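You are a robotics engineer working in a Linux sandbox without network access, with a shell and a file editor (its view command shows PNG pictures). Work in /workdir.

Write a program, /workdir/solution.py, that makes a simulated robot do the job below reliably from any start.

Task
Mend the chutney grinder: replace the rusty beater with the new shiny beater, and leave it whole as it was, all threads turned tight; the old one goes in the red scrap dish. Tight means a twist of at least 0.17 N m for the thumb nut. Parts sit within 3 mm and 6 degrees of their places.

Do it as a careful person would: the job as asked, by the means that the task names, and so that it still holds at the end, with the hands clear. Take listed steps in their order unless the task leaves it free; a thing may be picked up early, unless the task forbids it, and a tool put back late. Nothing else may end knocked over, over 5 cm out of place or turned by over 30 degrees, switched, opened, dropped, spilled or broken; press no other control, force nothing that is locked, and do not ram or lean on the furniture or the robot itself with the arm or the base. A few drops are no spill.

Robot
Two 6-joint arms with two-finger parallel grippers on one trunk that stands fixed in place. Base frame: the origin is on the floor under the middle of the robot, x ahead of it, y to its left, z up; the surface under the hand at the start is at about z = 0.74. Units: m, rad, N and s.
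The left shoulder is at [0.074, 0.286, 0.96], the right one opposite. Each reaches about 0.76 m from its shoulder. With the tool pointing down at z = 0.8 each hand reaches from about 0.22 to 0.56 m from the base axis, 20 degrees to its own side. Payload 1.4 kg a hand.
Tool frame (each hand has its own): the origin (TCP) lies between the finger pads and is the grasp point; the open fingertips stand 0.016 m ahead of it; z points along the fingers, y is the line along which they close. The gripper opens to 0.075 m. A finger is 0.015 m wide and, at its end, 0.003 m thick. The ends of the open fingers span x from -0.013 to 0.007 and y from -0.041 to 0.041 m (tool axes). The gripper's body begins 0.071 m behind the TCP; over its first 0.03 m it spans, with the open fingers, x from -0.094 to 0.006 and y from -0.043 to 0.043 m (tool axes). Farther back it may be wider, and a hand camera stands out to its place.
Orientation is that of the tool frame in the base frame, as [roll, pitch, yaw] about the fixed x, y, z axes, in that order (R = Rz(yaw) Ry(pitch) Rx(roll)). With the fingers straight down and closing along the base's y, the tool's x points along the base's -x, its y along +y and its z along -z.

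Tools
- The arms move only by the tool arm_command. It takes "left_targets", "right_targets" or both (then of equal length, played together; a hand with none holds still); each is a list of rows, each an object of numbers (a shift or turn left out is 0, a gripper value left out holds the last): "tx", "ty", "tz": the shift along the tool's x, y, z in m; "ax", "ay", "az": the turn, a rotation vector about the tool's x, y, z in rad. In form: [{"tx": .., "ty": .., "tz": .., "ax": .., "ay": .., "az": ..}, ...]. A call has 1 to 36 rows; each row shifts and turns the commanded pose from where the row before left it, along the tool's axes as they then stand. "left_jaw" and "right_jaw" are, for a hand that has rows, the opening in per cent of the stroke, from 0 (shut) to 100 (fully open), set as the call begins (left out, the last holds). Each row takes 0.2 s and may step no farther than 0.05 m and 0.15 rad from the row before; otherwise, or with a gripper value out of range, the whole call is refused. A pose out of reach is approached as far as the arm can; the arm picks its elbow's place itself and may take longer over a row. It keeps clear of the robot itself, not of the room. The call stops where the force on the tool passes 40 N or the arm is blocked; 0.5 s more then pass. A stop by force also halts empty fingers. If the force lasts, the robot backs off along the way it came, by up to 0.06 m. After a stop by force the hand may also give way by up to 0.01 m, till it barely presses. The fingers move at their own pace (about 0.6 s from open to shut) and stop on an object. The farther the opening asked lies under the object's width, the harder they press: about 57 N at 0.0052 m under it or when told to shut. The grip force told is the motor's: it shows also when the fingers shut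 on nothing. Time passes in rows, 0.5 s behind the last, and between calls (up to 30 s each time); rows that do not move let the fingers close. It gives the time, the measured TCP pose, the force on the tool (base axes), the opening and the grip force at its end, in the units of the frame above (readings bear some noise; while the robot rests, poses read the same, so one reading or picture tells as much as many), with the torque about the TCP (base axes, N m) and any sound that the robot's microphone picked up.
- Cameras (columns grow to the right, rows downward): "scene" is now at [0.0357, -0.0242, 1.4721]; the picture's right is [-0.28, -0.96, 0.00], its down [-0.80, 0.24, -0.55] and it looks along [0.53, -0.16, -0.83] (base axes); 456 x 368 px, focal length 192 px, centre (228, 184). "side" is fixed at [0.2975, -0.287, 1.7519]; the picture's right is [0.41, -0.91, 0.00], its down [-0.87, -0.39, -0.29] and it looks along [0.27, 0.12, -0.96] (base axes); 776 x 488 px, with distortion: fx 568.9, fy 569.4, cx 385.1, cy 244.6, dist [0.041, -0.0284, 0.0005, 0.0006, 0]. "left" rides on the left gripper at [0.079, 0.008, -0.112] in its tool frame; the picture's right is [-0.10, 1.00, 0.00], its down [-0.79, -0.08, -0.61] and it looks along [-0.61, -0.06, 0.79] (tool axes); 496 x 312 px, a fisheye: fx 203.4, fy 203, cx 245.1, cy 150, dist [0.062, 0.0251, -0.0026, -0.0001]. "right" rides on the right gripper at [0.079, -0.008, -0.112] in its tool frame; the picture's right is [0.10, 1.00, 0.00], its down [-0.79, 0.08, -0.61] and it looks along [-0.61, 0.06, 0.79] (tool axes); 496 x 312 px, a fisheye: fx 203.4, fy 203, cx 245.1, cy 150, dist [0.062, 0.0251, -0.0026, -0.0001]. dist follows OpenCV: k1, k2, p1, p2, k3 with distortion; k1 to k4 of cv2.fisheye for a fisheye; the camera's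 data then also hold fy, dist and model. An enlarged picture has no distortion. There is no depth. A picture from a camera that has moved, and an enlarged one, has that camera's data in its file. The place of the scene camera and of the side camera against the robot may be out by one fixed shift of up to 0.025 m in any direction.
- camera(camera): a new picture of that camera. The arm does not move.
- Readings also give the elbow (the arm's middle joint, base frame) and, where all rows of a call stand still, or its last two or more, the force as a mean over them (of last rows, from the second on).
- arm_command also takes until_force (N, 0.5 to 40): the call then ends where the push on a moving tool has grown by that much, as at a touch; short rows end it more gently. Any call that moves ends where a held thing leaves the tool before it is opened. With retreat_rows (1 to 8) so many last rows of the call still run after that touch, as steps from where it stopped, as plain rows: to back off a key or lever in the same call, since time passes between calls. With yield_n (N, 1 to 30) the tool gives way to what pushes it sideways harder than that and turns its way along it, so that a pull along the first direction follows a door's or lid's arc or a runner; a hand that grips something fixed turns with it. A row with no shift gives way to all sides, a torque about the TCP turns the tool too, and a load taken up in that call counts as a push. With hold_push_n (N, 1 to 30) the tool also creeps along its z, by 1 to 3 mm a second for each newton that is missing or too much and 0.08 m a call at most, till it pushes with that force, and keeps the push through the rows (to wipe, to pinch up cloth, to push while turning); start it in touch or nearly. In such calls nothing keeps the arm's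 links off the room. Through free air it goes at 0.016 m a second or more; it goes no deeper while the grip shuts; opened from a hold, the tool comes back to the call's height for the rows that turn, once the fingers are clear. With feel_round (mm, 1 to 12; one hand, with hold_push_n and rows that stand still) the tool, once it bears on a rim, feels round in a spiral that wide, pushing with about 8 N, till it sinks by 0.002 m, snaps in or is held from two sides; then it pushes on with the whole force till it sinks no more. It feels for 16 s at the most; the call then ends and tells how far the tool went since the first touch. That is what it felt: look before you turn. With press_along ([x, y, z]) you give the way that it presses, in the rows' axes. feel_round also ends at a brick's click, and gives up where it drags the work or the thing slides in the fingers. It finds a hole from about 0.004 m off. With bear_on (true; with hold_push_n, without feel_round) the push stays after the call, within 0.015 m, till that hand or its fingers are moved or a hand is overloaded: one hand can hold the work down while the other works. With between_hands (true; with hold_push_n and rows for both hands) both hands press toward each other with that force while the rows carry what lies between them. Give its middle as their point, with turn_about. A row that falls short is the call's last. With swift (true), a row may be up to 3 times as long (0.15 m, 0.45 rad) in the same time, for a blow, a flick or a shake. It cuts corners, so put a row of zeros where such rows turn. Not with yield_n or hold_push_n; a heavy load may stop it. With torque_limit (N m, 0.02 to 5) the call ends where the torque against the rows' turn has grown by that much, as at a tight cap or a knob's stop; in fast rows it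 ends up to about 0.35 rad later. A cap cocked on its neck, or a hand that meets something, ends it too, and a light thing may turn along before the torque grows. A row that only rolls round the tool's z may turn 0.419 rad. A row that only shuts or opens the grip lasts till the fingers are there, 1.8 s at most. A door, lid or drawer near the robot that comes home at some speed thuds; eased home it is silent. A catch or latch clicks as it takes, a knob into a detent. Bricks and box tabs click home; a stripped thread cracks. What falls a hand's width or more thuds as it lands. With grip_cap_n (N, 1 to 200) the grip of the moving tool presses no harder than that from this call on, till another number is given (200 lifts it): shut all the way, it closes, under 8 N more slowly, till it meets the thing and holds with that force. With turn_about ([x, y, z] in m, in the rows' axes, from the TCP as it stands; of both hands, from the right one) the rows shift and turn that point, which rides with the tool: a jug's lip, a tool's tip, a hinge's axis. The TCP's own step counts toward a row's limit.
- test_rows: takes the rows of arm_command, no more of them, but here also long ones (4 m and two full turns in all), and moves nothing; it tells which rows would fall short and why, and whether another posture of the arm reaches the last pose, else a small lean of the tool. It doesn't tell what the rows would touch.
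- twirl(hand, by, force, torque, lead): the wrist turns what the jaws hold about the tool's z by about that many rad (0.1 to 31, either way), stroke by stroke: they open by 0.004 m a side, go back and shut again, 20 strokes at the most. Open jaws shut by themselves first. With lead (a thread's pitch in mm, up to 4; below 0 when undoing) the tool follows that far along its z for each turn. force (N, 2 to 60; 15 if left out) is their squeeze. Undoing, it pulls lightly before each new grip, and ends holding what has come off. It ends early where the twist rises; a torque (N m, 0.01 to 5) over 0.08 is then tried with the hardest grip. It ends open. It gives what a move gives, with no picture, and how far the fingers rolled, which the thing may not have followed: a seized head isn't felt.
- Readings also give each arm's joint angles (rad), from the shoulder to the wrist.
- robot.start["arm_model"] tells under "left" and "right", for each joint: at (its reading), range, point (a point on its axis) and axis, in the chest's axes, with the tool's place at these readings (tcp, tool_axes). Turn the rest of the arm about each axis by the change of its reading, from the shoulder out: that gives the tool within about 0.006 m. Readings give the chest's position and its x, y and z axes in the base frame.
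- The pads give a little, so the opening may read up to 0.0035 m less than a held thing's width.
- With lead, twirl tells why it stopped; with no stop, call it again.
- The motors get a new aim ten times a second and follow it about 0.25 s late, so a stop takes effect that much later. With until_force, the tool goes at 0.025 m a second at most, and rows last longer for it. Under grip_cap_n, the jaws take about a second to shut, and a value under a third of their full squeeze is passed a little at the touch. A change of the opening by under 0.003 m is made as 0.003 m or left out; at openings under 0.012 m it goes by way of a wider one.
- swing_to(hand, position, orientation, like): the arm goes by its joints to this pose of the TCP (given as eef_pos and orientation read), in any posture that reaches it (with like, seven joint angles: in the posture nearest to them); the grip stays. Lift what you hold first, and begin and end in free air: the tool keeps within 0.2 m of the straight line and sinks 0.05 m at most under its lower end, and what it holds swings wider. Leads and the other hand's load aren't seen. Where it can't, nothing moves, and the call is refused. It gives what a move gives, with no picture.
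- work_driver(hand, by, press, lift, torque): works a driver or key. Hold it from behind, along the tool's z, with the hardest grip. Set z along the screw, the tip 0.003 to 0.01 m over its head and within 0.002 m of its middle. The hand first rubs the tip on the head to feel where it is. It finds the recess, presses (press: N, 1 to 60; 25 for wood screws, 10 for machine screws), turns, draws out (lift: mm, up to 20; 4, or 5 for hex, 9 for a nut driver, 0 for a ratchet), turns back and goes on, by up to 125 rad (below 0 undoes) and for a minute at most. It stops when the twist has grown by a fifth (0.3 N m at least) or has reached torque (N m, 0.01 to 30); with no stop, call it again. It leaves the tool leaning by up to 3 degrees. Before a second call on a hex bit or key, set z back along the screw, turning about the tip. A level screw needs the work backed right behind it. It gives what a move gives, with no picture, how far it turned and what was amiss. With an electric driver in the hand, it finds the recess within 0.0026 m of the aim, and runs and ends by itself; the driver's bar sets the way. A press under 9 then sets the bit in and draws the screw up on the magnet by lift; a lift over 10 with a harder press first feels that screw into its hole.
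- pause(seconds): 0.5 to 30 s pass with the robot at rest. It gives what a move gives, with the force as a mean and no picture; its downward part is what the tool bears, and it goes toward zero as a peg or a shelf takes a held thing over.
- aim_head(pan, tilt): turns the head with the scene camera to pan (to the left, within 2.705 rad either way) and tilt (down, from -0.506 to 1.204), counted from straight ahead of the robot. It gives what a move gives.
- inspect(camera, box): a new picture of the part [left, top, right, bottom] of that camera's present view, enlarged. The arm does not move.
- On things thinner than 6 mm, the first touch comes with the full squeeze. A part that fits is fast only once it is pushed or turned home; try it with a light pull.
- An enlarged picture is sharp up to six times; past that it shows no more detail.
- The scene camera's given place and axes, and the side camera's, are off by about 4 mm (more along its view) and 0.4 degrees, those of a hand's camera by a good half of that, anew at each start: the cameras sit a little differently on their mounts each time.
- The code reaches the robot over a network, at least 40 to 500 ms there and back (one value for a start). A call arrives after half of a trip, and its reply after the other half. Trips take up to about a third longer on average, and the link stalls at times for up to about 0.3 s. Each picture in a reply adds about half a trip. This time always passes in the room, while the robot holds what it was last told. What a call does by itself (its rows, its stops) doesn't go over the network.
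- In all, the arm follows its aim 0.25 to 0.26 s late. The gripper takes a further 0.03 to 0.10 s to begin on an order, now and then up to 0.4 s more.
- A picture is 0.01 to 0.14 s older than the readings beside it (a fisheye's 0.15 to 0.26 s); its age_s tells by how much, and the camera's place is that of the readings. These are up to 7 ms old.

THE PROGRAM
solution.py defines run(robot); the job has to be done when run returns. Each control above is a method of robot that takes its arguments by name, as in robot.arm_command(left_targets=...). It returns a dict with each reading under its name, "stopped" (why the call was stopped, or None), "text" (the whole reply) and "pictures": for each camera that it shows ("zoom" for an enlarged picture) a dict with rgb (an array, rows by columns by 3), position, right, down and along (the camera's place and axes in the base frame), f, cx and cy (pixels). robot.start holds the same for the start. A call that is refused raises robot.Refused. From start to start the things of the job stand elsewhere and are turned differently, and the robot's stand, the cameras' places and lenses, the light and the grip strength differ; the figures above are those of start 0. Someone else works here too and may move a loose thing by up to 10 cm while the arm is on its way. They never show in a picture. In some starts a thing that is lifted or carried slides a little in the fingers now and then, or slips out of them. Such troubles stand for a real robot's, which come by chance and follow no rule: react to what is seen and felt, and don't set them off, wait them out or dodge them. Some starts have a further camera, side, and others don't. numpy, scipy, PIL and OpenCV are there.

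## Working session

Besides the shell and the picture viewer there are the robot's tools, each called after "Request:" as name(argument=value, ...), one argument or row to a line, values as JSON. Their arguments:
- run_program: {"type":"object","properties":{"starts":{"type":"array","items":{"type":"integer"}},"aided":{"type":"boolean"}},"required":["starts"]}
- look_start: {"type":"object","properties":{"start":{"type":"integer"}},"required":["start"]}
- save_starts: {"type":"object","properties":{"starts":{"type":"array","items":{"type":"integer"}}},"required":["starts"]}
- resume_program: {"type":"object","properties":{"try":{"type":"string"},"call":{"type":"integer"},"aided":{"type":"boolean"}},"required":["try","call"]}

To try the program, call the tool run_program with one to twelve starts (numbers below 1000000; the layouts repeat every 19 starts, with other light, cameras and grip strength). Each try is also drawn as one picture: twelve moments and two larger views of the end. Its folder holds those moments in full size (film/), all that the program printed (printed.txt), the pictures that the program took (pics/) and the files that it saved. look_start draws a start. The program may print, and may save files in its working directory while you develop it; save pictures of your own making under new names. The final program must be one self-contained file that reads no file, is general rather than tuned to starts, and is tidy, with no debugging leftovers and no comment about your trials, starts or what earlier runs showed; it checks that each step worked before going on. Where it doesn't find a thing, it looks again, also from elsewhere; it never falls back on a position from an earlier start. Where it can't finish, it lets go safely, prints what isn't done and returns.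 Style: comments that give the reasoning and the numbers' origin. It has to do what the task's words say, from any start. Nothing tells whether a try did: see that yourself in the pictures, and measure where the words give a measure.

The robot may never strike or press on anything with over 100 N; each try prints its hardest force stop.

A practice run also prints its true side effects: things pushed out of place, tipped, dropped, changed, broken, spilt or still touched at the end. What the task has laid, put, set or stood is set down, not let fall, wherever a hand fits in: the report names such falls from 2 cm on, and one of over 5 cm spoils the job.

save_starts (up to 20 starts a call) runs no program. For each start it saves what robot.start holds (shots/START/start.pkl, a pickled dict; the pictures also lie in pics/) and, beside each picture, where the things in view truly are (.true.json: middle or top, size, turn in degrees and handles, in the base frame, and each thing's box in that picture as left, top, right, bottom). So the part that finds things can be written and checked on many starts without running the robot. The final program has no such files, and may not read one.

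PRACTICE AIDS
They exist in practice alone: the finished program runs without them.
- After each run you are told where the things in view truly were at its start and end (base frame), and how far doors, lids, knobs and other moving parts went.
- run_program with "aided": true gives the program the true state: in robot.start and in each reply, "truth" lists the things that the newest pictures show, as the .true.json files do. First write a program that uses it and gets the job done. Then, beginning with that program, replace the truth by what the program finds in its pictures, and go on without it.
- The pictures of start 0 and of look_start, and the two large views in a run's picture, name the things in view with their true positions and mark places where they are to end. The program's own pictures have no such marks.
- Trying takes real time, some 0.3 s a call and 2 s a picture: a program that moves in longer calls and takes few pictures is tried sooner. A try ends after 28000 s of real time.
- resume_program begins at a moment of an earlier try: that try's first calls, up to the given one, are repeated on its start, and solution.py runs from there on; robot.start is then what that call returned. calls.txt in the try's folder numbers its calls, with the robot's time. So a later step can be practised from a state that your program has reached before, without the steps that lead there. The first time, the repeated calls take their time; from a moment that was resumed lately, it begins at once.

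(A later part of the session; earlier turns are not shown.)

```bash
cd /workdir; cat src/p8_job.py
```

```text
# ---------------------------------------------------------------- the job

WORK_YAW = np.radians(133)      # at work, the jar's handle points to the left arm
HANDLE_WIDTH = 0.021
PITCH, NUT_TURNS = 0.00125, 6   # the stud is M8, with 7.5 mm of thread in the nut
LEANS = (0.2, 0.0, 0.35, 0.5, 0.6, 0.7, 0.75, 0.8, 0.85, 0.9, 0.95)


def handle_yaw(yaw):
    """Counted so that the handle swings round by the robot's side, where nothing stands."""
    return wrap(yaw + 1.9) - 1.9


class Job:
    """The jar is light and loose, so the left hand holds its handle while the right one does the work."""

    def __init__(self, robot):
        self.bench = Bench()
        self.left, self.right = (Hand(robot, hand, self.bench) for hand in ("left", "right"))
        self.home = None        # where the jar stood
        self.views = []         # the right hand's pictures of the whole bench
        self.undone = 0.0       # turns by which the nut stands off its seat

    def steps(self):
        bench = self.bench
        return [("look round", self.look_round),
                ("lay the shiny beater ready", self.lay_new_beater_ready),
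                ("bring the jar between the hands", self.bring_jar),
                ("hold the jar", self.hold_jar),
                ("take off the lid", lambda: self.put_on_tray(bench.lid)),
                ("take off the thumb nut", lambda: self.put_on_tray(bench.nut)),
                ("take off the collar", lambda: self.put_on_tray(bench.collar)),
                ("put the rusty beater in the scrap dish", self.scrap_old_beater),
                ("fit the shiny beater", self.fit_new_beater),
                ("fit the collar", lambda: self.fit(bench.collar, bench.new, np.mean(self.free_yaws) + 0.5)),
                ("screw on the thumb nut", self.screw_on_nut),
                ("tighten the thumb nut", self.tighten_nut),
                ("shut the lid", self.shut_lid),
                ("put the jar back", self.put_jar_back)]

    def attempt(self, step):
        """Does a step; where a part slips out of the fingers, finds it and begins the step again."""
        for _ in range(4):
            try:
                return step()
            except Slipped as slip:
                dbg("NOTE", slip)  # DEV
                self.find_fallen(slip.part)
        raise Failed("the part keeps slipping out of the fingers")

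    def find_fallen(self, part):
        hand, stud, below = self.right, self.bench.stud, part.at
        hand.grip(part.width + 0.016)
        hand.rise(0.04)
        part.lost = True
        if self.bench.holder and flat_distance(below.p, stud.at.p) < 0.07:
            part.put(stud.at.p + self.seat(part) * UP, below.R, in_jar=True)
            if hand.view(part, 0.01):
                return
            part.put(below.p, below.R)
        hand.find(part)

    def let_go_safely(self):
        """After a failure: sets down what the right hand holds, frees the jar and takes both hands away."""
        hand = self.right

        def empty_hand():       # a part that can't be set down stays in the fingers rather than fall
            if hand.held and not hand.held.in_jar:
                return hand.set_down(self.on_tray, self.bench.tray)
            hand.held = None
            hand.grip(min(hand.width + 0.016, 0.075))
            hand.rise(0.05)

        for move in (empty_hand, self.release_jar, hand.park):
            try:
                move()
            except (Failed, hand.robot.Refused) as trouble:
                print("While letting go:", trouble)

    # ------------------------------------------------------------ getting ready

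    def look_round(self):
        """Where a round of pictures doesn't show enough, the next is taken from higher up, looking farther out."""
        for hand in (self.right, self.left):
            hand.swing(hand.parked, down(0.0))
        for farther in (0.0, 0.15):
            with suppress(Failed):
                return self.take_stock(farther)
        self.take_stock(0.3)

    def take_stock(self, farther):
        """Fits both arms' errors and finds the jar, the tray and the dish."""
        bench, views = self.bench, {}
        for hand in (self.left, self.right):
            views[hand] = hand.survey(farther)
            agreeing = hand.errors.fit(views[hand])
            dbg("calibration", hand.hand, agreeing, np.degrees(hand.errors.x[:6]).round(2), hand.errors.x[6:].round(4))  # DEV
            hand.aim_here()
            hand.swing(hand.parked, down(0.0))
            if agreeing < 500:
                raise Failed(f"the {hand.hand} hand's pictures don't show enough to place it by")
        # The arms' frames are out by some millimetres in height, and the trunk leans by about a degree.
        # The tray's wide rim tells what is level and how high the table is; the left hand, which
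        # hardly sees the tray, takes its height from the jar.
        tray = self.spot(bench.tray, views[self.right], 0.03)
        for hand, foot in ((self.right, tray.p), (self.left, self.spot(bench.jar, views[self.left], 0.03).p)):
            hand.errors.level(foot, tray.R[:, 2])
            hand.aim_here()
            for view in views[hand]:
                hand.errors.place(view)
        self.views = views[self.right]
        for thing in (bench.jar, bench.tray, bench.dish):
            thing.at = self.spot(thing, self.views, 0.002)
            thing.at.p[2] = TABLE_Z
        bench.limit = bench.tray.at.p[1] - 0.12

    def spot(self, thing, views, tilt):
        """Finds a large thing anywhere on the bench, from the survey's pictures."""
        sightings = locate(thing, views, np.array([0.55, -0.15, TABLE_Z]), 0.25, [0.005] * 3 + [tilt, tilt, 0.1])
        log_sighting(self.right, thing, None, sightings)  # DEV
        if sightings[0].fit < SURE:
            raise Failed(f"the {thing.name} is nowhere to be seen")
        return sightings[0]

    def on_tray(self):
        """Plans to set the held part at its own place on the tray, else near to that, else on the bare bench."""
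        bench, part, tray = self.bench, self.right.held, self.bench.tray.at.p
        places = {bench.lid: (0, -0.04, 0), bench.nut: (-0.085, 0.07, 0), bench.collar: (-0.04, 0.07, 0)}
        own = tray + places.get(part, (0.04, 0.06, 0))
        near = [own + (x, y, 0) for x, y in product(np.arange(-6, 7) * 0.015, repeat=2)]
        beyond = [tray + (x, y, 0) for x, y in product(np.arange(11) * 0.03, repeat=2)]
        return (self.on_one_of([p for p in near if bench.lies_in(bench.tray, p, 0.018 + min(part.radius, 0.05))], own)
                or self.on_one_of([p for p in beyond if bench.level(p) == TABLE_Z], own))

    def on_one_of(self, spots, wished):
        hand, part, plans = self.right, self.right.held, []
        for p in spots:
            p = at_height(p, self.bench.level(p))
            if all(room_between(p + part.outline, other.placed_posts()) > 0.012 for other in self.bench.lying_besides(part)):
                for roll in np.arange(-3, 4) * 0.3:
                    # The part is turned about the upright so that the hand stands at this roll.
                    yaw = hand.azimuth(p) + roll - yaw_of(hand.hold.R.T)
                    plans.append(Plan(6 * flat_distance(p, wished) + 0.1 * abs(roll), *hand.pose_for(p, rot_z(yaw)), None))
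        return hand.best_of(plans, part.width + 0.016)

    def pick_anyhow(self, part):
        hand = self.right
        if part.in_jar:
            self.take_out(part)
        elif hand.grasp(part, lambda: hand.plan_grasp(part, LEANS)):
            hand.rise(0.02, step=0.007)
        else:
            raise Failed(f"the {part.name} lies out of reach")

    def put_on_tray(self, part):
        self.pick_anyhow(part)
        self.right.set_down(self.on_tray, self.bench.tray)

    def lay_new_beater_ready(self):
        """It lies so far off that the hand must lean to reach it; from the tray it can be taken upright."""
        hand, bench, new = self.right, self.bench, self.bench.new
        if new.at is None:
            sheet = Sheet((0.4, bench.limit), (0.85, 0.2), 0.002)
            guesses = [guess for guess in search(BEATER, self.views, sheet, TABLE_Z, count=200)
                       if bench.level(guess.p) == TABLE_Z and room_between(guess.p[None], bench.posts()) > 0.025]
            log_sighting(hand, new, None, guesses[:4])  # DEV
            new.at = guesses[0] if guesses else bench.dish.at       # only where the search begins
            hand.find(new)
        self.put_on_tray(new)

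    def come_over_fin(self, grip):
        """Goes to just over the lid's fin, as this hand's own camera shows it. False if the grip can't reach it."""
        hand, jar = grip.hand, self.bench.jar
        (self.left if hand is self.right else self.right).park()
        for _ in range(3):
            before = jar.at
            if grip.margin(before.p, before.yaw) < 0:
                break
            hand.travel(*hand.above(*grip.pose(before.p, before.yaw), 0.045), 0.04)
            if not hand.sight(jar, 0.03):
                hand.find(jar)
            elif flat_distance(jar.at.p, before.p) < 0.02 and abs(wrap(jar.at.yaw - before.yaw)) < 0.15:
                return True
        return False

    def slide_jar(self, goal, goal_yaw):
        jar, goal, goal_yaw = self.bench.jar, at_height(goal, 0), handle_yaw(goal_yaw)
        for _ in range(10):
            start, yaw = at_height(jar.at.p, 0), handle_yaw(jar.at.yaw)
            if flat_distance(start, goal) < 0.015 and abs(yaw - goal_yaw) < 0.12:
                return
            grip, end, end_yaw = plan_slide((self.right, self.left), (start, yaw), (goal, goal_yaw))
            dbg("jar move", grip.hand.hand, False, grip.flip, grip.lean, start, yaw, "->", end, end_yaw)  # DEV
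            if self.come_over_fin(grip):
                self.slide_once(grip, end, end_yaw)
        raise Failed("the jar doesn't slide to where it should")

    def slide_once(self, grip, end, end_yaw):
        """Takes the fin and slides the jar toward that place and turn, as far as the joints allow."""
        hand, jar = grip.hand, self.bench.jar
        start, yaw = at_height(jar.at.p, 0), handle_yaw(jar.at.yaw)
        n = int(max(abs(end_yaw - yaw) / 0.08, flat_distance(start, end) / 0.008)) + 2
        way = [(start + (end - start) * share, yaw + (end_yaw - yaw) * share) for share in np.arange(n + 1) / n]
        way = list(takewhile(lambda station: grip.margin(*station) > 0, way))
        if len(way) < 3:
            return
        poses = [grip.pose(*station) for station in way]
        hand.move(*hand.above(*poses[0], 0.025))
        if hand.move(*poses[0], step=0.008, rest=1):
            hand.settle(0.001, tries=3)
            if abs(hand.grip(0) - self.bench.lid.width) < 0.003:
                self.home = self.home or jar.at
                # Taking most of the jar's weight lets it slide without tipping; lifting it would pull the lid off.
                hand.follow([(p + 0.002 * UP, R) for p, R in poses] + poses[-1:], rest=1)
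                hand.settle(0.0015, tries=2, upright=False)
                p, R = hand.pose()
                jar.at = Sighting(at_height(way[-1][0] + p - poses[-1][0], TABLE_Z), rot_z(yaw_of(R) - grip.flip))
        hand.grip(0.04)
        hand.rise(0.045)
        if not hand.sight(jar, 0.03):
            hand.find(jar)

    @property
    def work_place(self):
        """The tray lies at the bench's front edge, and the jar's foot must stay on the bench."""
        tray = self.bench.tray.at.p
        return np.array([max(0.41, tray[0] - 0.045), max(-0.09, tray[1] + 0.22), 0])

    def bring_jar(self):
        self.slide_jar(self.work_place, WORK_YAW)

    def hold_jar(self):
        """The left hand takes the handle almost level, which leaves the room over the jar free."""
        hand, bench, jar = self.left, self.bench, self.bench.jar
        for _ in range(4):
            self.right.park()
            if not (hand.overlook(jar.at.p + LID_SEAT * UP, 0.07) and hand.sight(jar, 0.03)):
                hand.find(jar)
            if flat_distance(jar.at.p, self.work_place) > 0.03 or abs(wrap(jar.at.yaw - WORK_YAW)) > 0.2:
                self.bring_jar()
                continue
            p, R = at_height(jar.at.p + 0.11 * heading(jar.at.yaw), 0.82), down(jar.at.yaw + np.pi, 1.2)
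            hand.travel(p + 0.065 * UP, R, 0.05)
            if hand.move(p, R, step=0.01, rest=1):
                hand.settle(0.0015, tries=3)
                if abs(hand.grip(0) - HANDLE_WIDTH) < 0.003:
                    outline = (p + np.r_[body_points(hand.width), finger_points(hand.width)] @ R.T - jar.at.p) @ jar.at.R
                    bench.holder = Thing("left hand", None, [(x, y, 0.004, z) for x, y, z in outline])
                    bench.holder.at = jar.at
                    return self.look_into_jar()
                hand.grip(0.05)
            hand.rise(0.065)
        raise Failed("the left hand gets no hold of the jar's handle")

    def hover_over_jar(self):
        """From here the right hand's camera has the held jar's rim and handle in full view."""
        jar = self.bench.jar.at
        p, R = grasp_pose(jar.p + (LID_SEAT + self.bench.lid.grip) * UP, jar.yaw + np.pi, 0)
        self.right.travel(*self.right.above(p, R, 0.04), 0.03)

    def look_into_jar(self):
        """The two arms' frames differ by up to 2 cm, so the right hand places the held jar for itself."""
        hand, bench, jar = self.right, self.bench, self.bench.jar
        self.hover_over_jar()
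        if not hand.sight(jar, 0.03):
            hand.find(jar)
        bench.holder.at, bench.stud.at = jar.at, Sighting(jar.at.p + STUD_FOOT * UP, np.eye(3))
        jar.reshape(OPEN_JAR, OPEN_JAR_POSTS)       # from here on the lid counts as a part by itself
        for part in (bench.lid, bench.nut, bench.collar, bench.old):
            part.put(bench.stud.at.p + self.seat(part) * UP, rot_z(jar.at.yaw), in_jar=True)

    def look_at_handle(self):
        """Working the nut turns and shifts the held jar a little; the beater and the lid line up with its handle."""
        hand, jar = self.right, self.bench.jar.at
        middle = jar.p + LID_SEAT * UP + 0.03 * heading(jar.yaw)
        starts = [Sighting(jar.p, rot_z(jar.yaw + off)) for off in np.arange(-6, 7) * 0.035]
        self.hover_over_jar()
        for bearing in (0.6, 0.0, -0.6):
            view = hand.look(middle, 0.1)
            found = strongest(refine(OPEN_JAR, [view], start, [0.004] * 5 + [0.1], 0.006) for start in starts)
            log_sighting(hand, self.bench.jar, view, [found])  # DEV
            if found.fit > SURE:
                jar.p, jar.R = found.p + RIM * (found.R[:, 2] - UP), rot_z(found.yaw)       # upright under its rim
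                return self.bench.centre_jar_on(jar.p)
            hand.overlook(middle, 0.08, bearing)

    def release_jar(self):
        if self.bench.holder:
            self.bench.holder = None
            self.left.grip(0.05)
            self.left.rise(0.07, step=0.012)
            self.left.park()

    # ------------------------------------------------------------ taking apart

    def seat(self, part):
        """How high over the flange the part's foot is when it is in the jar."""
        bench = self.bench
        return {bench.collar: BEATER_HEIGHT, bench.nut: BEATER_HEIGHT + COLLAR_HEIGHT + PITCH * self.undone,
                bench.lid: LID_SEAT - STUD_FOOT}.get(part, 0.0)

    @property
    def free_yaws(self):
        """The yaws at which the right hand's broad side stays clear of the left hand."""
        yaw = wrap(self.bench.jar.at.yaw - WORK_YAW) + WORK_YAW
        return yaw - 3.65, yaw - 1.0

    def take_out(self, part):
        """Takes a part from its place in the jar and lifts it clear."""
        hand, bench = self.right, self.bench
        if part is bench.lid:
            self.pull_lid()
        elif part is bench.nut:
            self.unscrew_nut()
        else:
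            self.grasp_on_stud(part, lambda: hand.plan_grasp(part, (part.lean,), self.free_yaws, 0))
            self.lift_off_stud()

    def pull_lid(self):
        hand, lid, yaw = self.right, self.bench.lid, self.bench.jar.at.yaw
        if not hand.grasp(lid, lambda: hand.plan_grasp(lid, (lid.lean,), (yaw + 2.6, yaw + 3.7))):
            raise Failed("the lid is out of reach")
        for _ in range(10):
            hand.rise(0.003, rest=1)
            if "pop" in hand.heard:
                break
        if not hand.rise(0.015, step=0.005, rest=2) or hand.force[2] < -8:
            hand.move(*hand.pose_for(lid.at.p, lid.at.R), step=0.005)
            raise Failed("the lid doesn't come off")
        lid.in_jar = False

    def grasp_on_stud(self, part, planner):
        part.put(self.bench.stud.at.p + self.seat(part) * UP, part.at.R, in_jar=True)
        if not self.right.grasp(part, planner):
            raise Failed(f"there is no way to take hold of the {part.name}")

    def lift_off_stud(self):
        hand = self.right
        if not hand.rise(self.bench.stud.at.p[2] + STUD_HEIGHT + 0.01 - hand.held_at().p[2], step=0.006):
            raise Failed(f"the {hand.held.name} sticks on the stud")
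        hand.held.in_jar = False

    def nut_pose(self, yaw):
        return grasp_pose(self.bench.nut.at.p + self.bench.nut.grip * UP, yaw, 0.0)

    def grasp_nut(self, yaw):
        nut = self.bench.nut
        self.grasp_on_stud(nut, lambda: Plan(0, *self.nut_pose(yaw), (nut.at.p, nut.width)))

    def nut_is_free(self):
        """Pulls at the nut. In free air the motors read 4 N at most; on its thread it lifts the jar."""
        hand, p = self.right, self.right.p
        for _ in range(4):
            hand.move(hand.p + 0.004 * UP, rest=2)
            if hand.force[2] < -6.5:
                hand.move(p, step=0.005)
                return False
        self.undone, self.bench.nut.in_jar = NUT_TURNS, False
        return True

    def unscrew_nut(self):
        hand, nut, (first, last) = self.right, self.bench.nut, self.free_yaws
        self.grasp_nut(first)
        for stroke in range(1, 25):
            self.undone += (last - first) / (2 * np.pi)
            nut.at.p[2] += PITCH * (last - first) / (2 * np.pi)
            hand.move(*self.nut_pose(last), angle=0.14)
            if self.undone > NUT_TURNS - 1.5 and self.nut_is_free():
                return
            self.regrip_nut(first, look=stroke % 4 == 0)
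        raise Failed("the thumb nut doesn't come off")

    def regrip_nut(self, yaw, look):
        hand, nut = self.right, self.bench.nut
        hand.held = None
        hand.move(*self.nut_pose(yaw), angle=0.14, jaw=nut.width + 0.014, wait=2)
        if look:
            hand.reset()
            if hand.sight(nut, 0.005):
                hand.move(*self.nut_pose(yaw))
        if abs(hand.grip(0) - nut.width) > 0.002:
            hand.grip(nut.width + 0.014)
            hand.rise(0.04)
            return self.grasp_nut(yaw)
        p, R = hand.pose()
        hand.held, hand.hold = nut, Sighting((nut.at.p - p) @ R * [1, 0, 1], R.T)

    def into_dish(self):
        """Plans to set the held beater in the dish. Leaning further for reach lets one blade touch first."""
        hand, dish, plans = self.right, self.bench.dish.at, []
        outline, azimuth = hand.held.outline, hand.azimuth(dish.p)
        for roll, lean, short in product(np.arange(-6, 7) * 0.1, np.arange(0.2, 1.11, 0.05), (0, 0.005, 0.01, 0.015)):
            R = down(azimuth + roll, lean) @ hand.hold.R
            rise = -(outline @ R[2]).min()
            p = dish.p - short * heading(azimuth) + (FLOOR + rise) * UP
            if np.abs((p + outline @ R.T - dish.p) @ dish.R)[:, :2].max() < 0.043:
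                plans.append(Plan(25 * rise + 10 * short, *hand.pose_for(p, R), rise))
        return hand.best_of(plans, hand.held.width + 0.016)

    def scrap_old_beater(self):
        hand, bench, old, dish = self.right, self.bench, self.bench.old, self.bench.dish
        for _ in range(3):
            self.pick_anyhow(old)
            if not (hand.overlook(dish.at.p, dish.radius) and hand.sight(dish, 0.03)):
                hand.find(dish)
            hand.set_down(self.into_dish, dish)
            if not hand.sight(old, 0.03):
                hand.find(old)
            if bench.lies_in(dish, old.at.p, 0.025):
                return
        raise Failed("the rusty beater doesn't stay in the dish")

    # ------------------------------------------------------------ putting together

    def take_to_fit(self, part):
        """Takes the part with the hand at the lean that it needs in the jar, if need be by way of the tray."""
        hand = self.right
        if part.in_jar:
            return self.take_out(part)
        for _ in range(2):
            if hand.grasp(part, lambda: hand.plan_grasp(part, (part.lean,), dearest=0)):
                return hand.rise(0.02, step=0.007)
            self.put_on_tray(part)
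        raise Failed(f"there is no way to take hold of the {part.name}")

    def take_anew(self, part):
        """For a part that has slid too far in the fingers."""
        self.right.set_down(self.on_tray, self.bench.tray)
        self.take_to_fit(part)

    def seated(self, yaw):
        """The hand's pose with the held part in its place. A round part is turned so that the hand
        stands at the yaw; the beater is turned to it itself, or half a turn on."""
        hand, part = self.right, self.right.held
        to_hand = yaw_of(hand.hold.R.T)
        if isinstance(part, Beater):
            yaw += np.pi * (abs(wrap(yaw + to_hand - np.mean(self.free_yaws))) > np.pi / 2)
        else:
            yaw -= to_hand
        return hand.pose_for(self.bench.stud.at.p + self.seat(part) * UP, rot_z(yaw))

    def offer(self, part, under, yaws):
        """Brings the held part to 5 mm over the stud's tip, having looked at both. False if the part
        sits so badly in the fingers that the hand has no room to seat it at these yaws."""
        hand = self.right
        tip = (STUD_HEIGHT - self.seat(part)) * UP
        p, R = self.seated(yaws[0])
        hand.travel(p + tip + 0.035 * UP + R @ (0, 0.018, 0), R)       # from here the part doesn't hide the stud
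        if not hand.sight(under, 0.008) and not hand.view(under, 0.015):
            raise Failed(f"the {under.name} is not in its place")
        if not hand.check_hold():
            return False
        poses = [self.seated(yaw) for yaw in yaws]
        dbg("NOTE room", min(hand.margin(*pose) for pose in poses), hand.clearance(poses, hand.width + 0.016, touching=True))  # DEV
        if min(hand.margin(*pose) for pose in poses) < 0 or hand.clearance(poses, hand.width + 0.016) < -0.002:
            return False
        p, R = poses[0]
        hand.move(p + tip + 0.025 * UP, R)
        hand.move(p + tip + 0.006 * UP, R, step=0.008, rest=1)
        hand.settle(0.0007, upright=False)
        return True

    def fit(self, part, under, yaw):
        """Slides the beater or the collar down the stud."""
        hand, stud = self.right, self.bench.stud
        self.take_to_fit(part)
        for tries in range(6):
            if not self.offer(part, under, [yaw]):
                self.take_anew(part)
                continue
            (p, R), tip = self.seated(yaw), stud.at.p[2] + STUD_HEIGHT
            part.in_jar = True
            hand.move(hand.p - 0.015 * UP, step=0.003, rest=2)
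            if hand.held_at().p[2] < tip - 0.004 and hand.move(p - 0.002 * UP, R, step=0.005, rest=2):
                if hand.pose()[0][2] < p[2] + 0.003:
                    hand.let_go(in_jar=True)
                    part.at.p = stud.at.p + self.seat(part) * UP
                    hand.rise(tip + 0.03 - hand.p[2])
                    return
            self.lift_off_stud()
            if tries % 2:
                self.take_anew(part)
        raise Failed(f"the {part.name} doesn't go onto the stud")

    def fit_new_beater(self):
        """The low blades lie along the handle, as the old ones did; the nut will drag them back by a degree."""
        self.look_at_handle()
        self.fit(self.bench.new, self.bench.stud, self.bench.jar.at.yaw + 0.02)

    def start_nut(self):
        """Sets the nut on the stud and turns it till the thread holds it."""
        hand, bench, nut, (last, first) = self.right, self.bench, self.bench.nut, self.free_yaws
        self.take_to_fit(nut)
        yaws = np.linspace(first, last, 20)
        for tries in range(6):
            if not self.offer(nut, bench.collar, yaws):
                self.take_anew(nut)
                continue
            # Aiming 3 mm under the thread's start presses the nut on with some 10 N, so that it bites.
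            poses = [(p - 0.003 * UP, R) for p, R in map(self.seated, yaws)]
            hand.move(*poses[0], step=0.003, rest=1)
            hand.follow(poses[1:])
            nut.put(at_height(bench.stud.at.p, hand.held_at().p[2]), np.eye(3), in_jar=True)
            hand.move(at_height(hand.p, hand.pose()[0][2]))
            if not self.nut_is_free():
                return
            if tries % 2:
                self.take_anew(nut)
        raise Failed("the thumb nut doesn't take the thread")

    def screw_on_nut(self):
        hand, nut, (last, first) = self.right, self.bench.nut, self.free_yaws
        self.start_nut()
        for stroke in range(25):
            self.regrip_nut(first, look=stroke % 4 == 0)
            self.undone -= (first - last) / (2 * np.pi)
            nut.at.p[2] -= PITCH * (first - last) / (2 * np.pi)
            if not hand.move(*self.nut_pose(last), angle=0.14, torque_limit=0.15):
                if nut.at.p[2] < self.bench.stud.at.p[2] + BEATER_HEIGHT + COLLAR_HEIGHT + 0.003:
                    self.undone = 0.0
                    return
        raise Failed("the thumb nut doesn't come down on the collar")

    def tighten_nut(self):
        """Turns on in small steps to twice the 0.17 N m asked, for the wrist's friction blurs the reading."""
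        hand, (last, first) = self.right, self.free_yaws
        if not hand.held:
            self.grasp_nut(first)
        hand.held = None
        hand.move(*self.nut_pose(first), angle=0.14, jaw=self.bench.nut.width + 0.014, wait=2)
        friction = []
        for i in range(1, 5):
            hand.move(*self.nut_pose(first - 0.05 * i), rest=3)
            friction.append(hand.torque[2])
        friction, most = max(friction), 0
        self.regrip_nut(first - 0.2, look=False)
        for yaw in np.arange(first - 0.2, last, -0.04):
            hand.move(*self.nut_pose(yaw), rest=2)
            most = max(most, hand.torque[2] - friction)
            if most > 0.35:
                break
        dbg("twist", most, friction)  # DEV
        hand.let_go(in_jar=True)
        hand.rise(0.04)
        if not hand.sight(self.bench.nut, 0.005):
            hand.find(self.bench.nut)
        if most < 0.2:
            raise Failed("the thumb nut doesn't get tight")

    def shut_lid(self):
        hand, lid, jar = self.right, self.bench.lid, self.bench.jar
        self.look_at_handle()
        self.take_to_fit(lid)
        R = rot_z(jar.at.yaw)       # the tab goes over the handle
        # The plug finds its way in over some 6 mm each way; this is the middle of that patch, in the jar's axes.
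        aim = np.array([0.0015, 0.001, -0.001])
        for _ in range(7):
            if self.press_lid_home(jar.at.p + LID_SEAT * UP + R @ aim, R):
                hand.move(at_height(hand.p, hand.pose()[0][2]))
                hand.let_go(in_jar=True)
                hand.rise(0.045)
                jar.reshape(CLOSED_JAR, CLOSED_JAR_POSTS)
                if not hand.sight(jar):
                    hand.find(jar)
                return
            # The torque tells on which side the plug stands on the rim; the next aim lies away from there.
            bearing = np.arctan2(hand.torque[0], -hand.torque[1])
            dbg("NOTE lid stuck", aim, np.degrees(wrap(bearing - jar.at.yaw)), hand.force, hand.torque)  # DEV
            aim = np.clip(aim - 0.0025 * heading(bearing - jar.at.yaw), -0.006, 0.006)
            hand.rise(0.03, step=0.005)
        raise Failed("the lid doesn't snap shut")

    def press_lid_home(self, seat, R):
        """The lid's plug fits closely and cocks if set straight, so one edge goes in first. True if it snaps."""
        hand, side = self.right, R[:, 1]        # the edge nearest to the arm, so that the tilt adds to its reach

        def tilted(tilt, short, up):
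            edge, tip = seat + 0.056 * side, turn(np.cross(UP, side) * tilt)
            return hand.pose_for(edge + tip @ (seat - edge) - short * side + up * UP, tip @ R)

        hand.travel(*tilted(0.12, 0.006, 0.025))
        hand.check_hold()
        hand.move(*tilted(0.12, 0.006, 0.02))
        hand.settle(0.001)
        hand.move(*tilted(0.12, 0.006, 0.003), step=0.005)
        hand.move(*tilted(0.12, -0.002, 0.003), step=0.003, rest=2)
        hand.follow([tilted(tilt, -0.002, 0.0006 + 0.02 * tilt) for tilt in np.linspace(0.11, 0, 12)], rest=2)
        # The arm gives about 1 mm to 2 N, and the lid snaps at some 10 N. On the rim, the plug stands 5 mm high.
        for depth in np.arange(1, 6) * 0.003:
            on_rim = depth > 0.006 and hand.held_at().p[2] > seat[2] + 0.0045
            if "snap" in hand.heard or on_rim or not hand.move(*tilted(0, -0.001, -depth), step=0.002, rest=2):
                break
            dbg("   lid", depth, hand.held_at().p[2] - seat[2], hand.force, hand.heard)  # DEV
        return "snap" in hand.heard

    def put_jar_back(self):
        self.release_jar()
        self.slide_jar(self.home.p, self.home.yaw)
        for hand in (self.left, self.right):
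            hand.park()
```

```bash
cd /workdir; cat src/p6_bench.py src/p7_moves.py src/p9_run.py
```

```text
# ---------------------------------------------------------------- the bench

def circle(radius, count):
    return np.array([radius * heading(a) for a in np.arange(count) * 2 * np.pi / count])


def posts_at(points, radius, height):
    return [(x, y, radius, height) for x, y, _ in points]


class Thing:
    """A thing's edges, its bulk as upright posts (x, y, radius, height), and where it was last known."""

    def __init__(self, name, shape, posts):
        self.name, self.at, self.lost, self.in_jar = name, None, False, False
        self.reshape(shape, posts)

    def reshape(self, shape, posts):
        self.shape, self.posts = shape, np.array(posts, float)
        self.radius = (np.hypot(self.posts[:, 0], self.posts[:, 1]) + self.posts[:, 2]).max()
        self.height = self.posts[:, 3].max()

    @property
    def middle(self):
        return self.at.p + self.at.R[:, 2] * self.height / 2

    def placed_posts(self):
        if self.lost:       # it may be anywhere round there
            return np.array([[*self.at.p[:2], self.radius + 0.1, self.at.p[2] + self.height]])
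        feet = self.at.p + self.posts[:, :2] @ rot_z(self.at.yaw)[:, :2].T
        return np.c_[feet[:, :2], self.posts[:, 2], feet[:, 2] + self.posts[:, 3]]


class Part(Thing):
    """A thing that gets picked up. The jaws read `width` on it, with the fingertips `grip` over its foot.

    Deep in the jar the hand must `lean`, or its fingers' flare meets the rim.
    """

    def __init__(self, name, shape, posts, width, grip, lean=0.0, on_stud=None):
        super().__init__(name, shape, posts)
        self.width, self.grip, self.lean = width, grip, lean
        self.loose_shape, self.stud_shape = shape, on_stud or shape
        self.outline = np.r_[shape.points[::4], circle(posts[0][2], 12)]

    def put(self, p, R, in_jar=False):
        self.at, self.in_jar = Sighting(p, R), in_jar
        self.shape = self.stud_shape if in_jar else self.loose_shape

    def holds(self, azimuth):
        """Ways to take hold: a cost, the point between the fingertips, the hand's yaw, the width there."""
        return [(0.0, self.at.p + self.grip * UP, azimuth + roll, self.width) for roll in np.arange(-8, 9) * 0.2]


class Lid(Part):
    def holds(self, azimuth):
        return [(0.0, self.at.p + self.grip * UP, self.at.yaw + flip, self.width) for flip in (0, np.pi)]


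class Beater(Part):
    def __init__(self, name):
        blades = [(r * x, r * y, 0) for r in (0.014, 0.022, 0.030) for x, y, _ in circle(1, 4)]
        super().__init__(name, BEATER, [(0, 0, 0.009, BEATER_HEIGHT)] + posts_at(blades, 0.005, 0.0095),
                         0.0169, 0.011, 0.38, BEATER_ON_STUD)

    def holds(self, azimuth):
        """Over the low blades the fingers get 3.5 mm more of the hub. A blade is for a hub out of reach."""
        p, yaw = self.at.p, self.at.yaw
        holds = [(0.0, p + 0.0075 * UP, yaw + side * np.pi / 2, self.width) for side in (1, -1)]
        holds += [(0.25, *hold[1:]) for hold in super().holds(azimuth)]
        for quarter in range(4):
            point = p - 0.026 * heading(yaw + quarter * np.pi / 2) + (0.0015, 0.004)[quarter % 2] * UP
            holds += [(0.6 + 0.2 * abs(off), point, yaw + quarter * np.pi / 2 + off, 0.0075)
                      for off in np.arange(-3, 4) * 0.2]
        return holds


LID_POSTS = [(0, 0, 0.056, 0.012), (0, 0, 0.063, 0.012), (0.081, 0, 0.018, 0.012), (0, 0, 0.02, 0.04)]
HANDLE_POSTS = [(r, 0, 0.015, 0.115) for r in (0.072, 0.087, 0.102)]
CLOSED_JAR_POSTS = [(0, 0, 0.070, 0.02), (0, 0, 0.063, 0.116), (0, 0, 0.02, 0.144)] + HANDLE_POSTS
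OPEN_JAR_POSTS = [(0, 0, 0.070, 0.02)] + posts_at(circle(0.0565, 60), 0.003, 0.111) + HANDLE_POSTS


class Bench:
    """The things of the job, as far as they have been found."""

    def __init__(self):
        self.jar = Thing("jar", CLOSED_JAR, CLOSED_JAR_POSTS)
        self.tray = Thing("tray", TRAY, posts_at(TRAY.points[::2], 0.005, 0.016))
        self.dish = Thing("scrap dish", DISH, posts_at(DISH.points[::2], 0.004, 0.022))
        self.stud = Thing("stud", STUD, [(0, 0, 0.01, STUD_HEIGHT)])
        self.stud.in_jar = True
        self.lid = Lid("lid", LID, LID_POSTS, 0.0133, 0.0235, 0.0, LID_ON_JAR)
        self.nut = Part("thumb nut", NUT, [(0, 0, 0.012, NUT_HEIGHT)], 0.0228, 0.003)
        self.collar = Part("collar", COLLAR, [(0, 0, 0.01, COLLAR_HEIGHT)], 0.0186, 0.0015, 0.3, COLLAR_ON_STUD)
        self.old, self.new = Beater("rusty beater"), Beater("shiny beater")
        self.parts = [self.lid, self.nut, self.collar, self.old, self.new]
        self.holder = None          # the other hand, as a Thing, while it holds the jar's handle
        self.limit = -np.inf        # the hands keep left of this y: the bench ends at the tray's far side

    def centre_jar_on(self, p):
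        """The held jar gives way by some millimetres as it is worked on; all that is in it tells by how much."""
        for thing in [self.jar, self.stud] + [part for part in self.parts if part.in_jar]:
            thing.at.p[:2] = p[:2]

    def lies_in(self, vessel, p, margin=0.005):
        """Whether a point is that far inside the rim of the tray or the dish."""
        half = np.abs(vessel.shape.points[:, :2]).max(0) - margin
        return bool(vessel.at) and np.all(np.abs((p - vessel.at.p) @ vessel.at.R)[:2] < half)

    def level(self, p):
        """The height of what a thing lying at p rests on. Far out, the arm's frame is off by some millimetres."""
        return next((vessel.at.p[2] + FLOOR for vessel in (self.tray, self.dish) if self.lies_in(vessel, p)), TABLE_Z)

    def lying_besides(self, thing):
        """The other parts that are known to lie loose somewhere."""
        return [part for part in self.parts if part.at and part is not thing and not part.in_jar]

    def posts(self, ignoring=()):
        things = [self.jar, self.tray, self.dish, self.holder] + self.lying_besides(None)
        things += [self.lid] * (self.lid.in_jar and self.jar.shape is OPEN_JAR)
        return np.concatenate([np.array([[0, 0, 0, 0.0]])] + [
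            thing.placed_posts() for thing in things if thing and thing.at and thing not in ignoring])


def room_between(points, posts):
    """The least distance from points to posts (negative inside one)."""
    aside = np.hypot(points[:, :1] - posts[:, 0], points[:, 1:2] - posts[:, 1]) - posts[:, 2]
    above = points[:, 2:] - posts[:, 3]
    return float(np.where((aside > 0) & (above > 0), np.hypot(aside, above), np.maximum(aside, above)).min())


def finger_points(opening):
    depth = np.linspace(0, 0.07, 11)
    outer = opening / 2 + np.clip(0.52 * depth - 0.0035, 0.003 + 0.2 * depth, 0.027)
    return np.concatenate([np.c_[x + 0 * depth, s * outer, 0.0145 - depth]
                           for s in (1, -1) for x in (0.006, -0.55 * depth, -0.005 - 1.1 * depth)])


def body_points(opening):
    """The gripper's rail, its motor with the wrist, and the camera on its stalk, in the tool's axes."""
    half = max(0.043, opening / 2 + 0.027)
    rail = [(x, y, z) for x in (-0.094, -0.06, -0.027, 0.006) for y in np.linspace(-half, half, 5) for z in (-0.058, -0.095)]
    motor = [point + (-0.044, 0, z) for point in circle(0.045, 8) for z in (-0.13, -0.17, -0.21)]
    camera = [(0.079 + x, y, -0.112 + z) for x in (-0.04, -0.011, 0.008) for y in (-0.02, 0.02) for z in (-0.01, 0.008)]
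    return np.array(rail + motor + camera)


def grasp_pose(point, yaw, lean):
    """The tool pose with the fingertips' lowest corner level with the point and the pads centred over it."""
    R = down(yaw, lean)
    return at_height(point - R @ (0.007 * lean, 0, 0.0145), point[2] - R[2] @ (0.006, 0, 0.0145)), R


def locate(thing, views, around, within, spread, taken=()):
    """Sightings of an upright thing with its foot near a point but not on one that is taken, the best first."""
    shape, step = thing.shape, 0.7 * thing.shape.spacing
    sheet = Sheet(around - thing.radius - within, around + thing.radius + within, step)
    found = []

    def best_with(starts, reach):
        found.extend(refine(shape, views, start, spread, reach) for start in starts)
        found.sort(key=lambda sighting: -sighting.evidence)
        return found[0]

    guesses = search(shape, views, sheet, around[2], count=40)
    guesses.sort(key=lambda guess: any(flat_distance(guess.p, p) < 0.012 for p in taken))
    best = best_with(guesses[:3], 3 * step)
    # Rings that lie close together can be taken for each other, which puts the thing a little aside,
    # too near or too far. They also outweigh the edges that tell its turn. So all that is tried again.
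    for _ in range(3):
        before = best
        if len(shape.yaws) > 1:
            best = best_with([Sighting(best.p, rot_z(best_yaw(shape, views, best.p)))], step)
        ray = best.p + np.median(shape.points[:, 2]) * UP - views[0].p
        level = best.p + ray / ray[2] * (around[2] - best.p[2])
        shifts = [rise * ray / ray[2] for rise in (-1.5 * spread[2], 0, 1.5 * spread[2])]
        shifts += list(circle(3 * step, 6)) if len(views) == 1 else []
        best = best_with([Sighting(level + shift, rot_z(best.yaw)) for shift in shifts], 1.5 * step)
        if flat_distance(best.p, before.p) < step:
            break
    return found


def measure_hold(shape, view, guess):
    """A held part can slide between the pads: along them, and round the line that they close on."""
    p, R = view.tool
    found = refine(shape, [view], guess, [0.0015] * 3 + [0.03, 0.03, 0.1], 0.003)
    pads, slid = p + R @ (0, 0, 0.012), []
    for x, z, pitch in product((-0.005, 0, 0.005), (0, 0.005), (-0.25, 0, 0.25)):
        tip = turn(pitch * R[:, 1])
        start = Sighting(pads + tip @ (guess.p - pads) + R @ (x, 0, z), tip @ guess.R)
        slid.append(refine(shape, [view], start, [0.003] * 3 + [0.1] * 3, 0.003))
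    slid = strongest(slid)
    slid = strongest([slid, refine(shape, [view], slid, [0.003] * 3 + [0.1] * 3, 0.002)])
    return slid if slid.evidence > 1.05 * found.evidence + 2 else found


# ---------------------------------------------------------------- a hand at the bench

class Slipped(Failed):
    """What the hand held has left it."""

    def __init__(self, part):
        super().__init__(f"the {part.name} slipped out of the fingers")
        self.part = part


Plan = namedtuple("Plan", "cost p R detail")

# The least fit that counts as a sighting: clean edges give 0.6 to 0.9, clutter gives about 0.3. A part
# known to be on the stud may do with less, as the jar's wall hides and shades some of it.
SURE, LIKELY = 0.45, 0.35


class Hand(Arm):
    """An arm that knows what stands on the bench and what it holds."""

    def __init__(self, robot, hand, bench):
        super().__init__(robot, hand)
        self.bench, self.held, self.parked = bench, None, np.array([0.27, 0.31 * self.side, 1.0])
        self.hold, self.hold_width = None, 0.0      # the held part's pose in the tool's axes; the jaws' reading

    def _send(self, rows, jaw=None, **options):
        done = super()._send(rows, jaw, **options)
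        if self.held and self.width < 0.5 * self.hold_width:
            part, p = self.held, self.held_at().p
            self.held = None
            part.put(at_height(p, self.bench.level(p)), np.eye(3))
            raise Slipped(part)
        return done

    def held_at(self, pose=None):
        p, R = pose or self.pose()
        return Sighting(p + R @ self.hold.p, R @ self.hold.R)

    def pose_for(self, p, R):
        """The tool pose that brings the held part to this pose."""
        R = R @ self.hold.R.T
        return p - R @ self.hold.p, R

    def covers(self):
        solids = super().covers()
        for solid in self.held.loose_shape.solids if self.held else ():
            normals = solid[:, :3] @ self.hold.R.T
            solids.append(np.c_[normals, solid[:, 3] + normals @ self.hold.p + 0.001])
        return solids

    # ------------------------------------------------------------ finding room

    def clearance(self, poses, opening, ignoring=(), touching=False):
        """The least distance between the hand, with what it holds, and all else, over these poses.

        `touching` allows the fingers and what they hold down onto the bench.
        """
        posts, body = self.bench.posts([self.held, *ignoring]), body_points(opening)
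        outline = np.r_[body, finger_points(opening)]
        if self.held:
            outline = np.r_[outline, self.hold.p + self.held.outline @ self.hold.R.T]
        least = np.inf
        for p, R in poses:
            points = p + outline @ R.T
            least = min(least, room_between(points, posts), points[:, 1].min() - self.bench.limit,
                        points[:len(body) if touching else None, 2].min() - TABLE_Z)
        return least

    def best_of(self, plans, opening, ignoring=()):
        """The plan with most room less its cost, or None. 0.3 rad for each joint and 12 mm all round is ample."""
        best, best_worth = None, -np.inf
        plans = [plan._replace(cost=plan.cost + 0.03 * np.linalg.norm(turn_of(self.R.T @ plan.R))) for plan in plans]
        for plan in sorted(plans, key=lambda plan: plan.cost):
            room = min(self.margin(plan.p, plan.R) / 0.3, 1)
            if room > 0 and room - plan.cost > best_worth:
                room = min(room, (self.clearance([(plan.p, plan.R)], opening, ignoring, True) - 0.001) / 0.012)
                if room > 0 and room - plan.cost > best_worth:
                    best, best_worth = plan, room - plan.cost
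            if 1 - plan.cost <= best_worth:
                break
        return best

    def drawn_in(self, p, R, margin):
        """The pose, moved toward the shoulder as far as it takes to leave the joints this margin."""
        for pull in np.arange(0, 0.1, 0.002):
            nearer = p - pull * heading(self.azimuth(p))
            if self.margin(nearer, R) > margin - 1e-6:
                return nearer, R
        return p, R

    def above(self, p, R, rise):
        return self.drawn_in(p + rise * UP, R, min(0.1, self.margin(p, R)))

    def way_to(self, p, R, opening):
        """Up, across and down, no higher than it takes to pass everything by 2 cm."""
        start, ways = (self.p, self.R), []
        if flat_distance(self.p, p) < 0.01 and np.linalg.norm(turn_of(self.R.T @ R)) < 0.1:
            return self.line(start, (p, R))
        for z in np.arange(min(self.p[2], p[2]), 1.05, 0.015):
            first, last = self.above(*start, max(z - self.p[2], 0)), self.above(p, R, max(z - p[2], 0))
            margin = min(0.1, self.margin(*first), self.margin(*last))
            across = [self.drawn_in(*pose, margin) for pose in self.line(first, last, 0.03, 0.13)]
            if min(self.margin(*pose) for pose in across) > -0.02:
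                room = self.clearance([first] + across, opening)
                ways.append((room, self.line(start, first) + [first] + across + [last] + self.line(last, (p, R))))
                if room > 0.02:
                    break
        most = max([room for room, _ in ways], default=0)
        if most < 0.001:
            raise Failed(f"the {self.hand} hand has no clear way to {np.round(p, 2)}")
        return next(way for room, way in ways if room > min(most, 0.02) - 0.002)

    def travel(self, p, R, opening=None):
        for _ in range(3):
            self.unsure = True
            if self.follow(self.way_to(p, R, max(self.width, opening or 0)), rest=1, jaw=opening):
                return
        raise Failed(f"the {self.hand} arm is blocked on its way to {np.round(p, 2)}")

    def rise(self, height, step=0.02, **options):
        return self.move(*self.above(self.p, self.R, height), step=step, **options)

    def park(self):
        if np.linalg.norm(self.p - self.parked) > 0.02:
            self.travel(self.parked, down(0.0))

    # ------------------------------------------------------------ looking at things

    def sight(self, thing, within=0.015, around=None):
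        """Looks whether the thing is about where it is thought to be; if so, notes where exactly."""
        around = thing.at.p if around is None else around
        view = self.look(around + thing.height / 2 * UP, thing.radius + within)
        # A large thing shows its distance well; a small one is better placed by what it lies on.
        spread = [0.004, 0.004, 0.003 if thing.radius > 0.05 else 0.0015, 0.004, 0.004, 0.1]
        # The two beaters look alike, and their hubs like the collar.
        taken = [part.at.p for part in self.bench.lying_besides(thing) if part is not self.held and thing.radius < 0.05]
        sightings = locate(thing, [view], around, within, spread, taken)
        found = sightings[0]
        if thing.radius > 0.05 and not thing.lost and flat_distance(found.p, thing.at.p) < 0.02:
            # Few of its edges tell the turn, so a thing that hasn't moved has turned only if that shows clearly.
            kept = refine(thing.shape, [view], Sighting(found.p, rot_z(thing.at.yaw)), spread, 0.006)
            if abs(wrap(found.yaw - kept.yaw)) > 0.3 and kept.evidence > 0.9 * found.evidence:
                dbg("NOTE kept yaw", kept.evidence, found.evidence, kept.yaw, found.yaw)  # DEV
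                found = kept
        log_sighting(self, thing, view, [found] + sightings[1:])  # DEV
        if found.fit < (LIKELY if thing.in_jar and not thing.lost else SURE):
            return False
        thing.at, thing.lost = found, False
        if thing.in_jar:
            self.bench.centre_jar_on(thing.at.p)
        return True

    def still_there(self, thing):
        """Whether a large thing's edges, as far as they show from here, are where they were."""
        view = self.look()
        found = refine(thing.shape, [view], thing.at, [0.003] * 3 + [0.004, 0.004, 0.02], 0.005)
        log_sighting(self, thing, view, [found])  # DEV
        return found.fit > SURE and flat_distance(found.p, thing.at.p) < 0.008

    def overlook(self, target, radius, bearing=0.0):
        """Goes where the camera has a near, steep and open view of a patch, from the bearing if it can."""
        patch, place = target + np.r_[circle(radius, 12), circle(radius / 2, 6)], self.errors.camera_in_tool()[0]
        plans = []
        for roll, lean, distance, ray in product((0, 0.6, -0.6, 1.2, -1.2), (0, 0.25, 0.5, 0.75), (0.2, 0.26, 0.33),
                                                 ((-0.15, 0, 1), (-0.4, 0, 1), (-0.4, 0.55, 1), (-0.4, -0.55, 1))):
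            R = down(self.azimuth(target) + roll, lean)
            ray = R @ ray / np.linalg.norm(ray)
            p = target - distance * ray - R @ place
            if p[2] > TABLE_Z + 0.08 and self.margin(p, R) > 0.05:
                lens = self.lens_at(p, R)
                hidden = 1 - lens.shows(patch, lens.project(patch)).mean()
                plans.append(Plan(hidden + distance / ray[2] ** 2 + 0.2 * abs(roll - bearing), p, R, None))
        plan = self.best_of(plans, self.width)
        if plan:
            self.travel(plan.p, plan.R)
        return plan is not None

    def view(self, thing, within=0.03):
        """Like sight(), but first goes where all of the thing shows."""
        return self.overlook(thing.middle, thing.radius + 0.01) and self.sight(thing, within)

    def find(self, thing):
        """Looks where the thing was last known, then searches the bench outward from there."""
        last = thing.at.p
        patches = [last + (x, y, 0) for x, y in product(np.arange(-6, 7) * 0.1, repeat=2)]
        patches = [p for p in patches if 0.25 < p[0] < 0.85 and self.bench.limit < p[1] < 0.25]
        patches.sort(key=lambda p: flat_distance(p, last))
        if thing.in_jar:
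            if any(self.overlook(thing.middle, thing.radius, bearing) and self.sight(thing) for bearing in (0, -0.6, 0.6)):
                return
            raise Failed(f"the {thing.name} is not in its place")
        thing.lost = True
        if self.view(thing):
            return
        for patches, bearing in ((patches[:9], 0.0), (patches[:9], -1.2), (patches[9:], 0.0)):
            for p in patches:
                p = at_height(p, self.bench.level(p) if isinstance(thing, Part) else TABLE_Z)
                if self.overlook(p + thing.height / 2 * UP, thing.radius + 0.05, bearing):
                    if self.sight(thing, 0.06, p) and self.view(thing):
                        return
                    thing.lost = True
        raise Failed(f"the {thing.name} is nowhere to be seen")

    def check_hold(self):
        """Measures how the held part sits in the fingers, for it may have slid. False if it doesn't show."""
        part, guess = self.held, self.held_at()
        view = self.look(guess.p + guess.R[:, 2] * part.height / 2, part.radius + 0.012)
        view.covers = gripper_solids(self.width)
        found = measure_hold(part.loose_shape, view, guess)
        log_sighting(self, part, view, [found], guess)  # DEV
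        if found.fit > SURE:
            p, R = view.tool
            self.hold = Sighting((found.p - p) @ R, R.T @ found.R)
        return found.fit > SURE

    # ------------------------------------------------------------ taking hold and letting go

    def plan_grasp(self, part, leans, yaws=None, dearest=np.inf):
        azimuth = self.azimuth(part.at.p)
        plans = [Plan(cost + 0.3 * abs(lean - leans[0]), *grasp_pose(point, yaw, lean), (point, width))
                 for cost, point, yaw, width in part.holds(azimuth) for lean in leans
                 if cost <= dearest and (yaws is None or abs(wrap(yaw - np.mean(yaws))) <= np.ptp(yaws) / 2)]
        return self.best_of(plans, part.width + 0.016, [part])

    def grasp(self, part, planner):
        """Shuts the fingers on the part, having seen it from just above. False if planner() has no way to."""
        opening = part.width + 0.016
        for _ in range(8):
            plan = planner()
            if plan is None:
                return False
            self.travel(*self.above(plan.p, plan.R, 0.04), opening)
            if not self.sight(part):
                self.find(part)
                continue
            first, plan = plan, planner()
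            if plan is None or flat_distance(plan.p, first.p) > 0.008 or np.linalg.norm(turn_of(plan.R.T @ first.R)) > 0.25:
                continue        # it lies elsewhere than was thought: look again from over the new place
            self.move(*self.above(plan.p, plan.R, 0.015))
            if self.move(plan.p, plan.R, step=0.006, rest=1):
                self.settle(0.0008, tries=3)
                point, width = plan.detail
                if abs(self.grip(0) - width) < 0.002:
                    p, R = self.pose()
                    centred = part.at.p - R[:, 1] * ((point - p) @ R[:, 1])      # the jaws centre what they close on
                    self.held, self.hold_width = part, self.width
                    self.hold = Sighting((centred - p) @ R, R.T @ part.at.R)
                    return True
                self.grip(opening)
            self.rise(0.04)
        raise Failed(f"the fingers get no proper hold of the {part.name}")

    def let_go(self, in_jar=False):
        part, at = self.held, self.held_at()
        self.held = None
        part.put(at.p if in_jar else at_height(at.p, self.bench.level(at.p)), rot_z(at.yaw), in_jar)
        self.grip(self.hold_width + 0.016)

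    def set_down(self, planner, onto):
        """Lowers the held part onto the place that planner() gives in the tray or dish, lets go and draws back."""
        def hover():
            plan = planner()
            if plan is None:
                raise Failed(f"there is no way to set the {self.held.name} down")
            self.travel(*self.above(plan.p, plan.R, 0.025))
            return plan

        slack = 0.005
        for tries in range(4):
            plan, before = hover(), self.held_at()
            self.check_hold()
            if tries == 0 and not self.still_there(onto):
                self.find(onto)
                continue
            after = self.held_at()
            if np.linalg.norm(after.p - before.p) > 0.002 or np.linalg.norm(turn_of(after.R @ before.R.T)) > 0.06:
                plan = hover()
            self.settle(0.0015, tries=2, upright=False)
            self.move(plan.p - 0.001 * UP, plan.R, step=0.006, rest=1)
            if self.pose()[0][2] < plan.p[2] + slack:
                self.let_go()
                self.rise(0.04)
                return
            self.rise(0.04)     # something lies under it, so a part may have been moved
            for part in self.bench.lying_besides(self.held):
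                self.find(part)
            slack = 0.015       # with all parts placed anew, what it meets can only be the floor
        raise Failed(f"the {self.held.name} doesn't come down on the {onto.name}")
# ---------------------------------------------------------------- sliding the jar by the lid's fin

class FinGrip(namedtuple("FinGrip", "hand flip lean")):
    def pose(self, centre, yaw):
        # The fin stands from 0.122 to 0.144 m over the bench.
        return grasp_pose(at_height(centre, TABLE_Z + 0.1275), yaw + self.flip, self.lean)

    def margin(self, centre, yaw, rise=0.0):
        p, R = self.pose(centre, yaw)
        return self.hand.margin(p + rise * UP, R)


def plan_slide(hands, start, goal):
    """The first of as few slides as the joints allow from pose to pose (centre, yaw): grip, centre, yaw.

    The jar keeps to the straight line; how far it has turned at each change of grip is searched on a grid.
    """
    grips = [FinGrip(*how) for how in product(hands, (0, np.pi), (0.0, 0.25, -0.25, 0.5, -0.5, 0.75, -0.75))]
    nodes = np.array(list(product(range(7), range(13))))
    poses = [(start[0] + (goal[0] - start[0]) * i / 6, start[1] + (goal[1] - start[1]) * j / 12) for i, j in nodes]
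    held = np.array([[grip.margin(*pose) for pose in poses] for grip in grips])
    clear = np.array([[grip.margin(*pose, rise=0.025) for pose in poses] for grip in grips])
    line = np.rint(nodes[:, None, None] + (nodes[None, :, None] - nodes[:, None, None])
                   * np.linspace(0, 1, 13)[:, None]).astype(int) @ [13, 1]
    room = np.minimum(held[:, line].min(-1), np.minimum(clear[:, :, None], clear[:, None, :]))
    # More than 0.2 rad of room gains nothing; beyond that an upright hand is surest.
    room = np.minimum(room, 0.2) - np.array([0.3 * grip.lean ** 2 for grip in grips])[:, None, None]
    choice, room = room.argmax(0), room.max(0)
    best, first, ways = room[0], np.arange(len(nodes)), []
    for changes in range(3):
        if best[-1] > 0:        # a change of grip has to gain 0.03 rad where room is short
            ways.append((min(best[-1], 0.12) - 0.03 * changes, first[-1]))
        through = np.minimum(best[:, None], room)
        best, first = through.max(0), first[through.argmax(0)]
    if not ways:
        raise Failed("the jar stands where no hand can take hold of it")
    node = max(ways)[1]
    return (grips[choice[0, node]], *poses[node])


def run(robot):
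    job = Job(robot)
    steps = job.steps()
    for done, (_, step) in enumerate(steps):
        try:
            job.attempt(step)
        except (Failed, robot.Refused, np.linalg.LinAlgError) as trouble:
            job.let_go_safely()
            print(f"Stopped because {trouble}. Not done: {'; '.join(what for what, _ in steps[done:])}.")
            return
    print("The grinder has its new beater and is shut again; the rusty beater lies in the scrap dish.")
```

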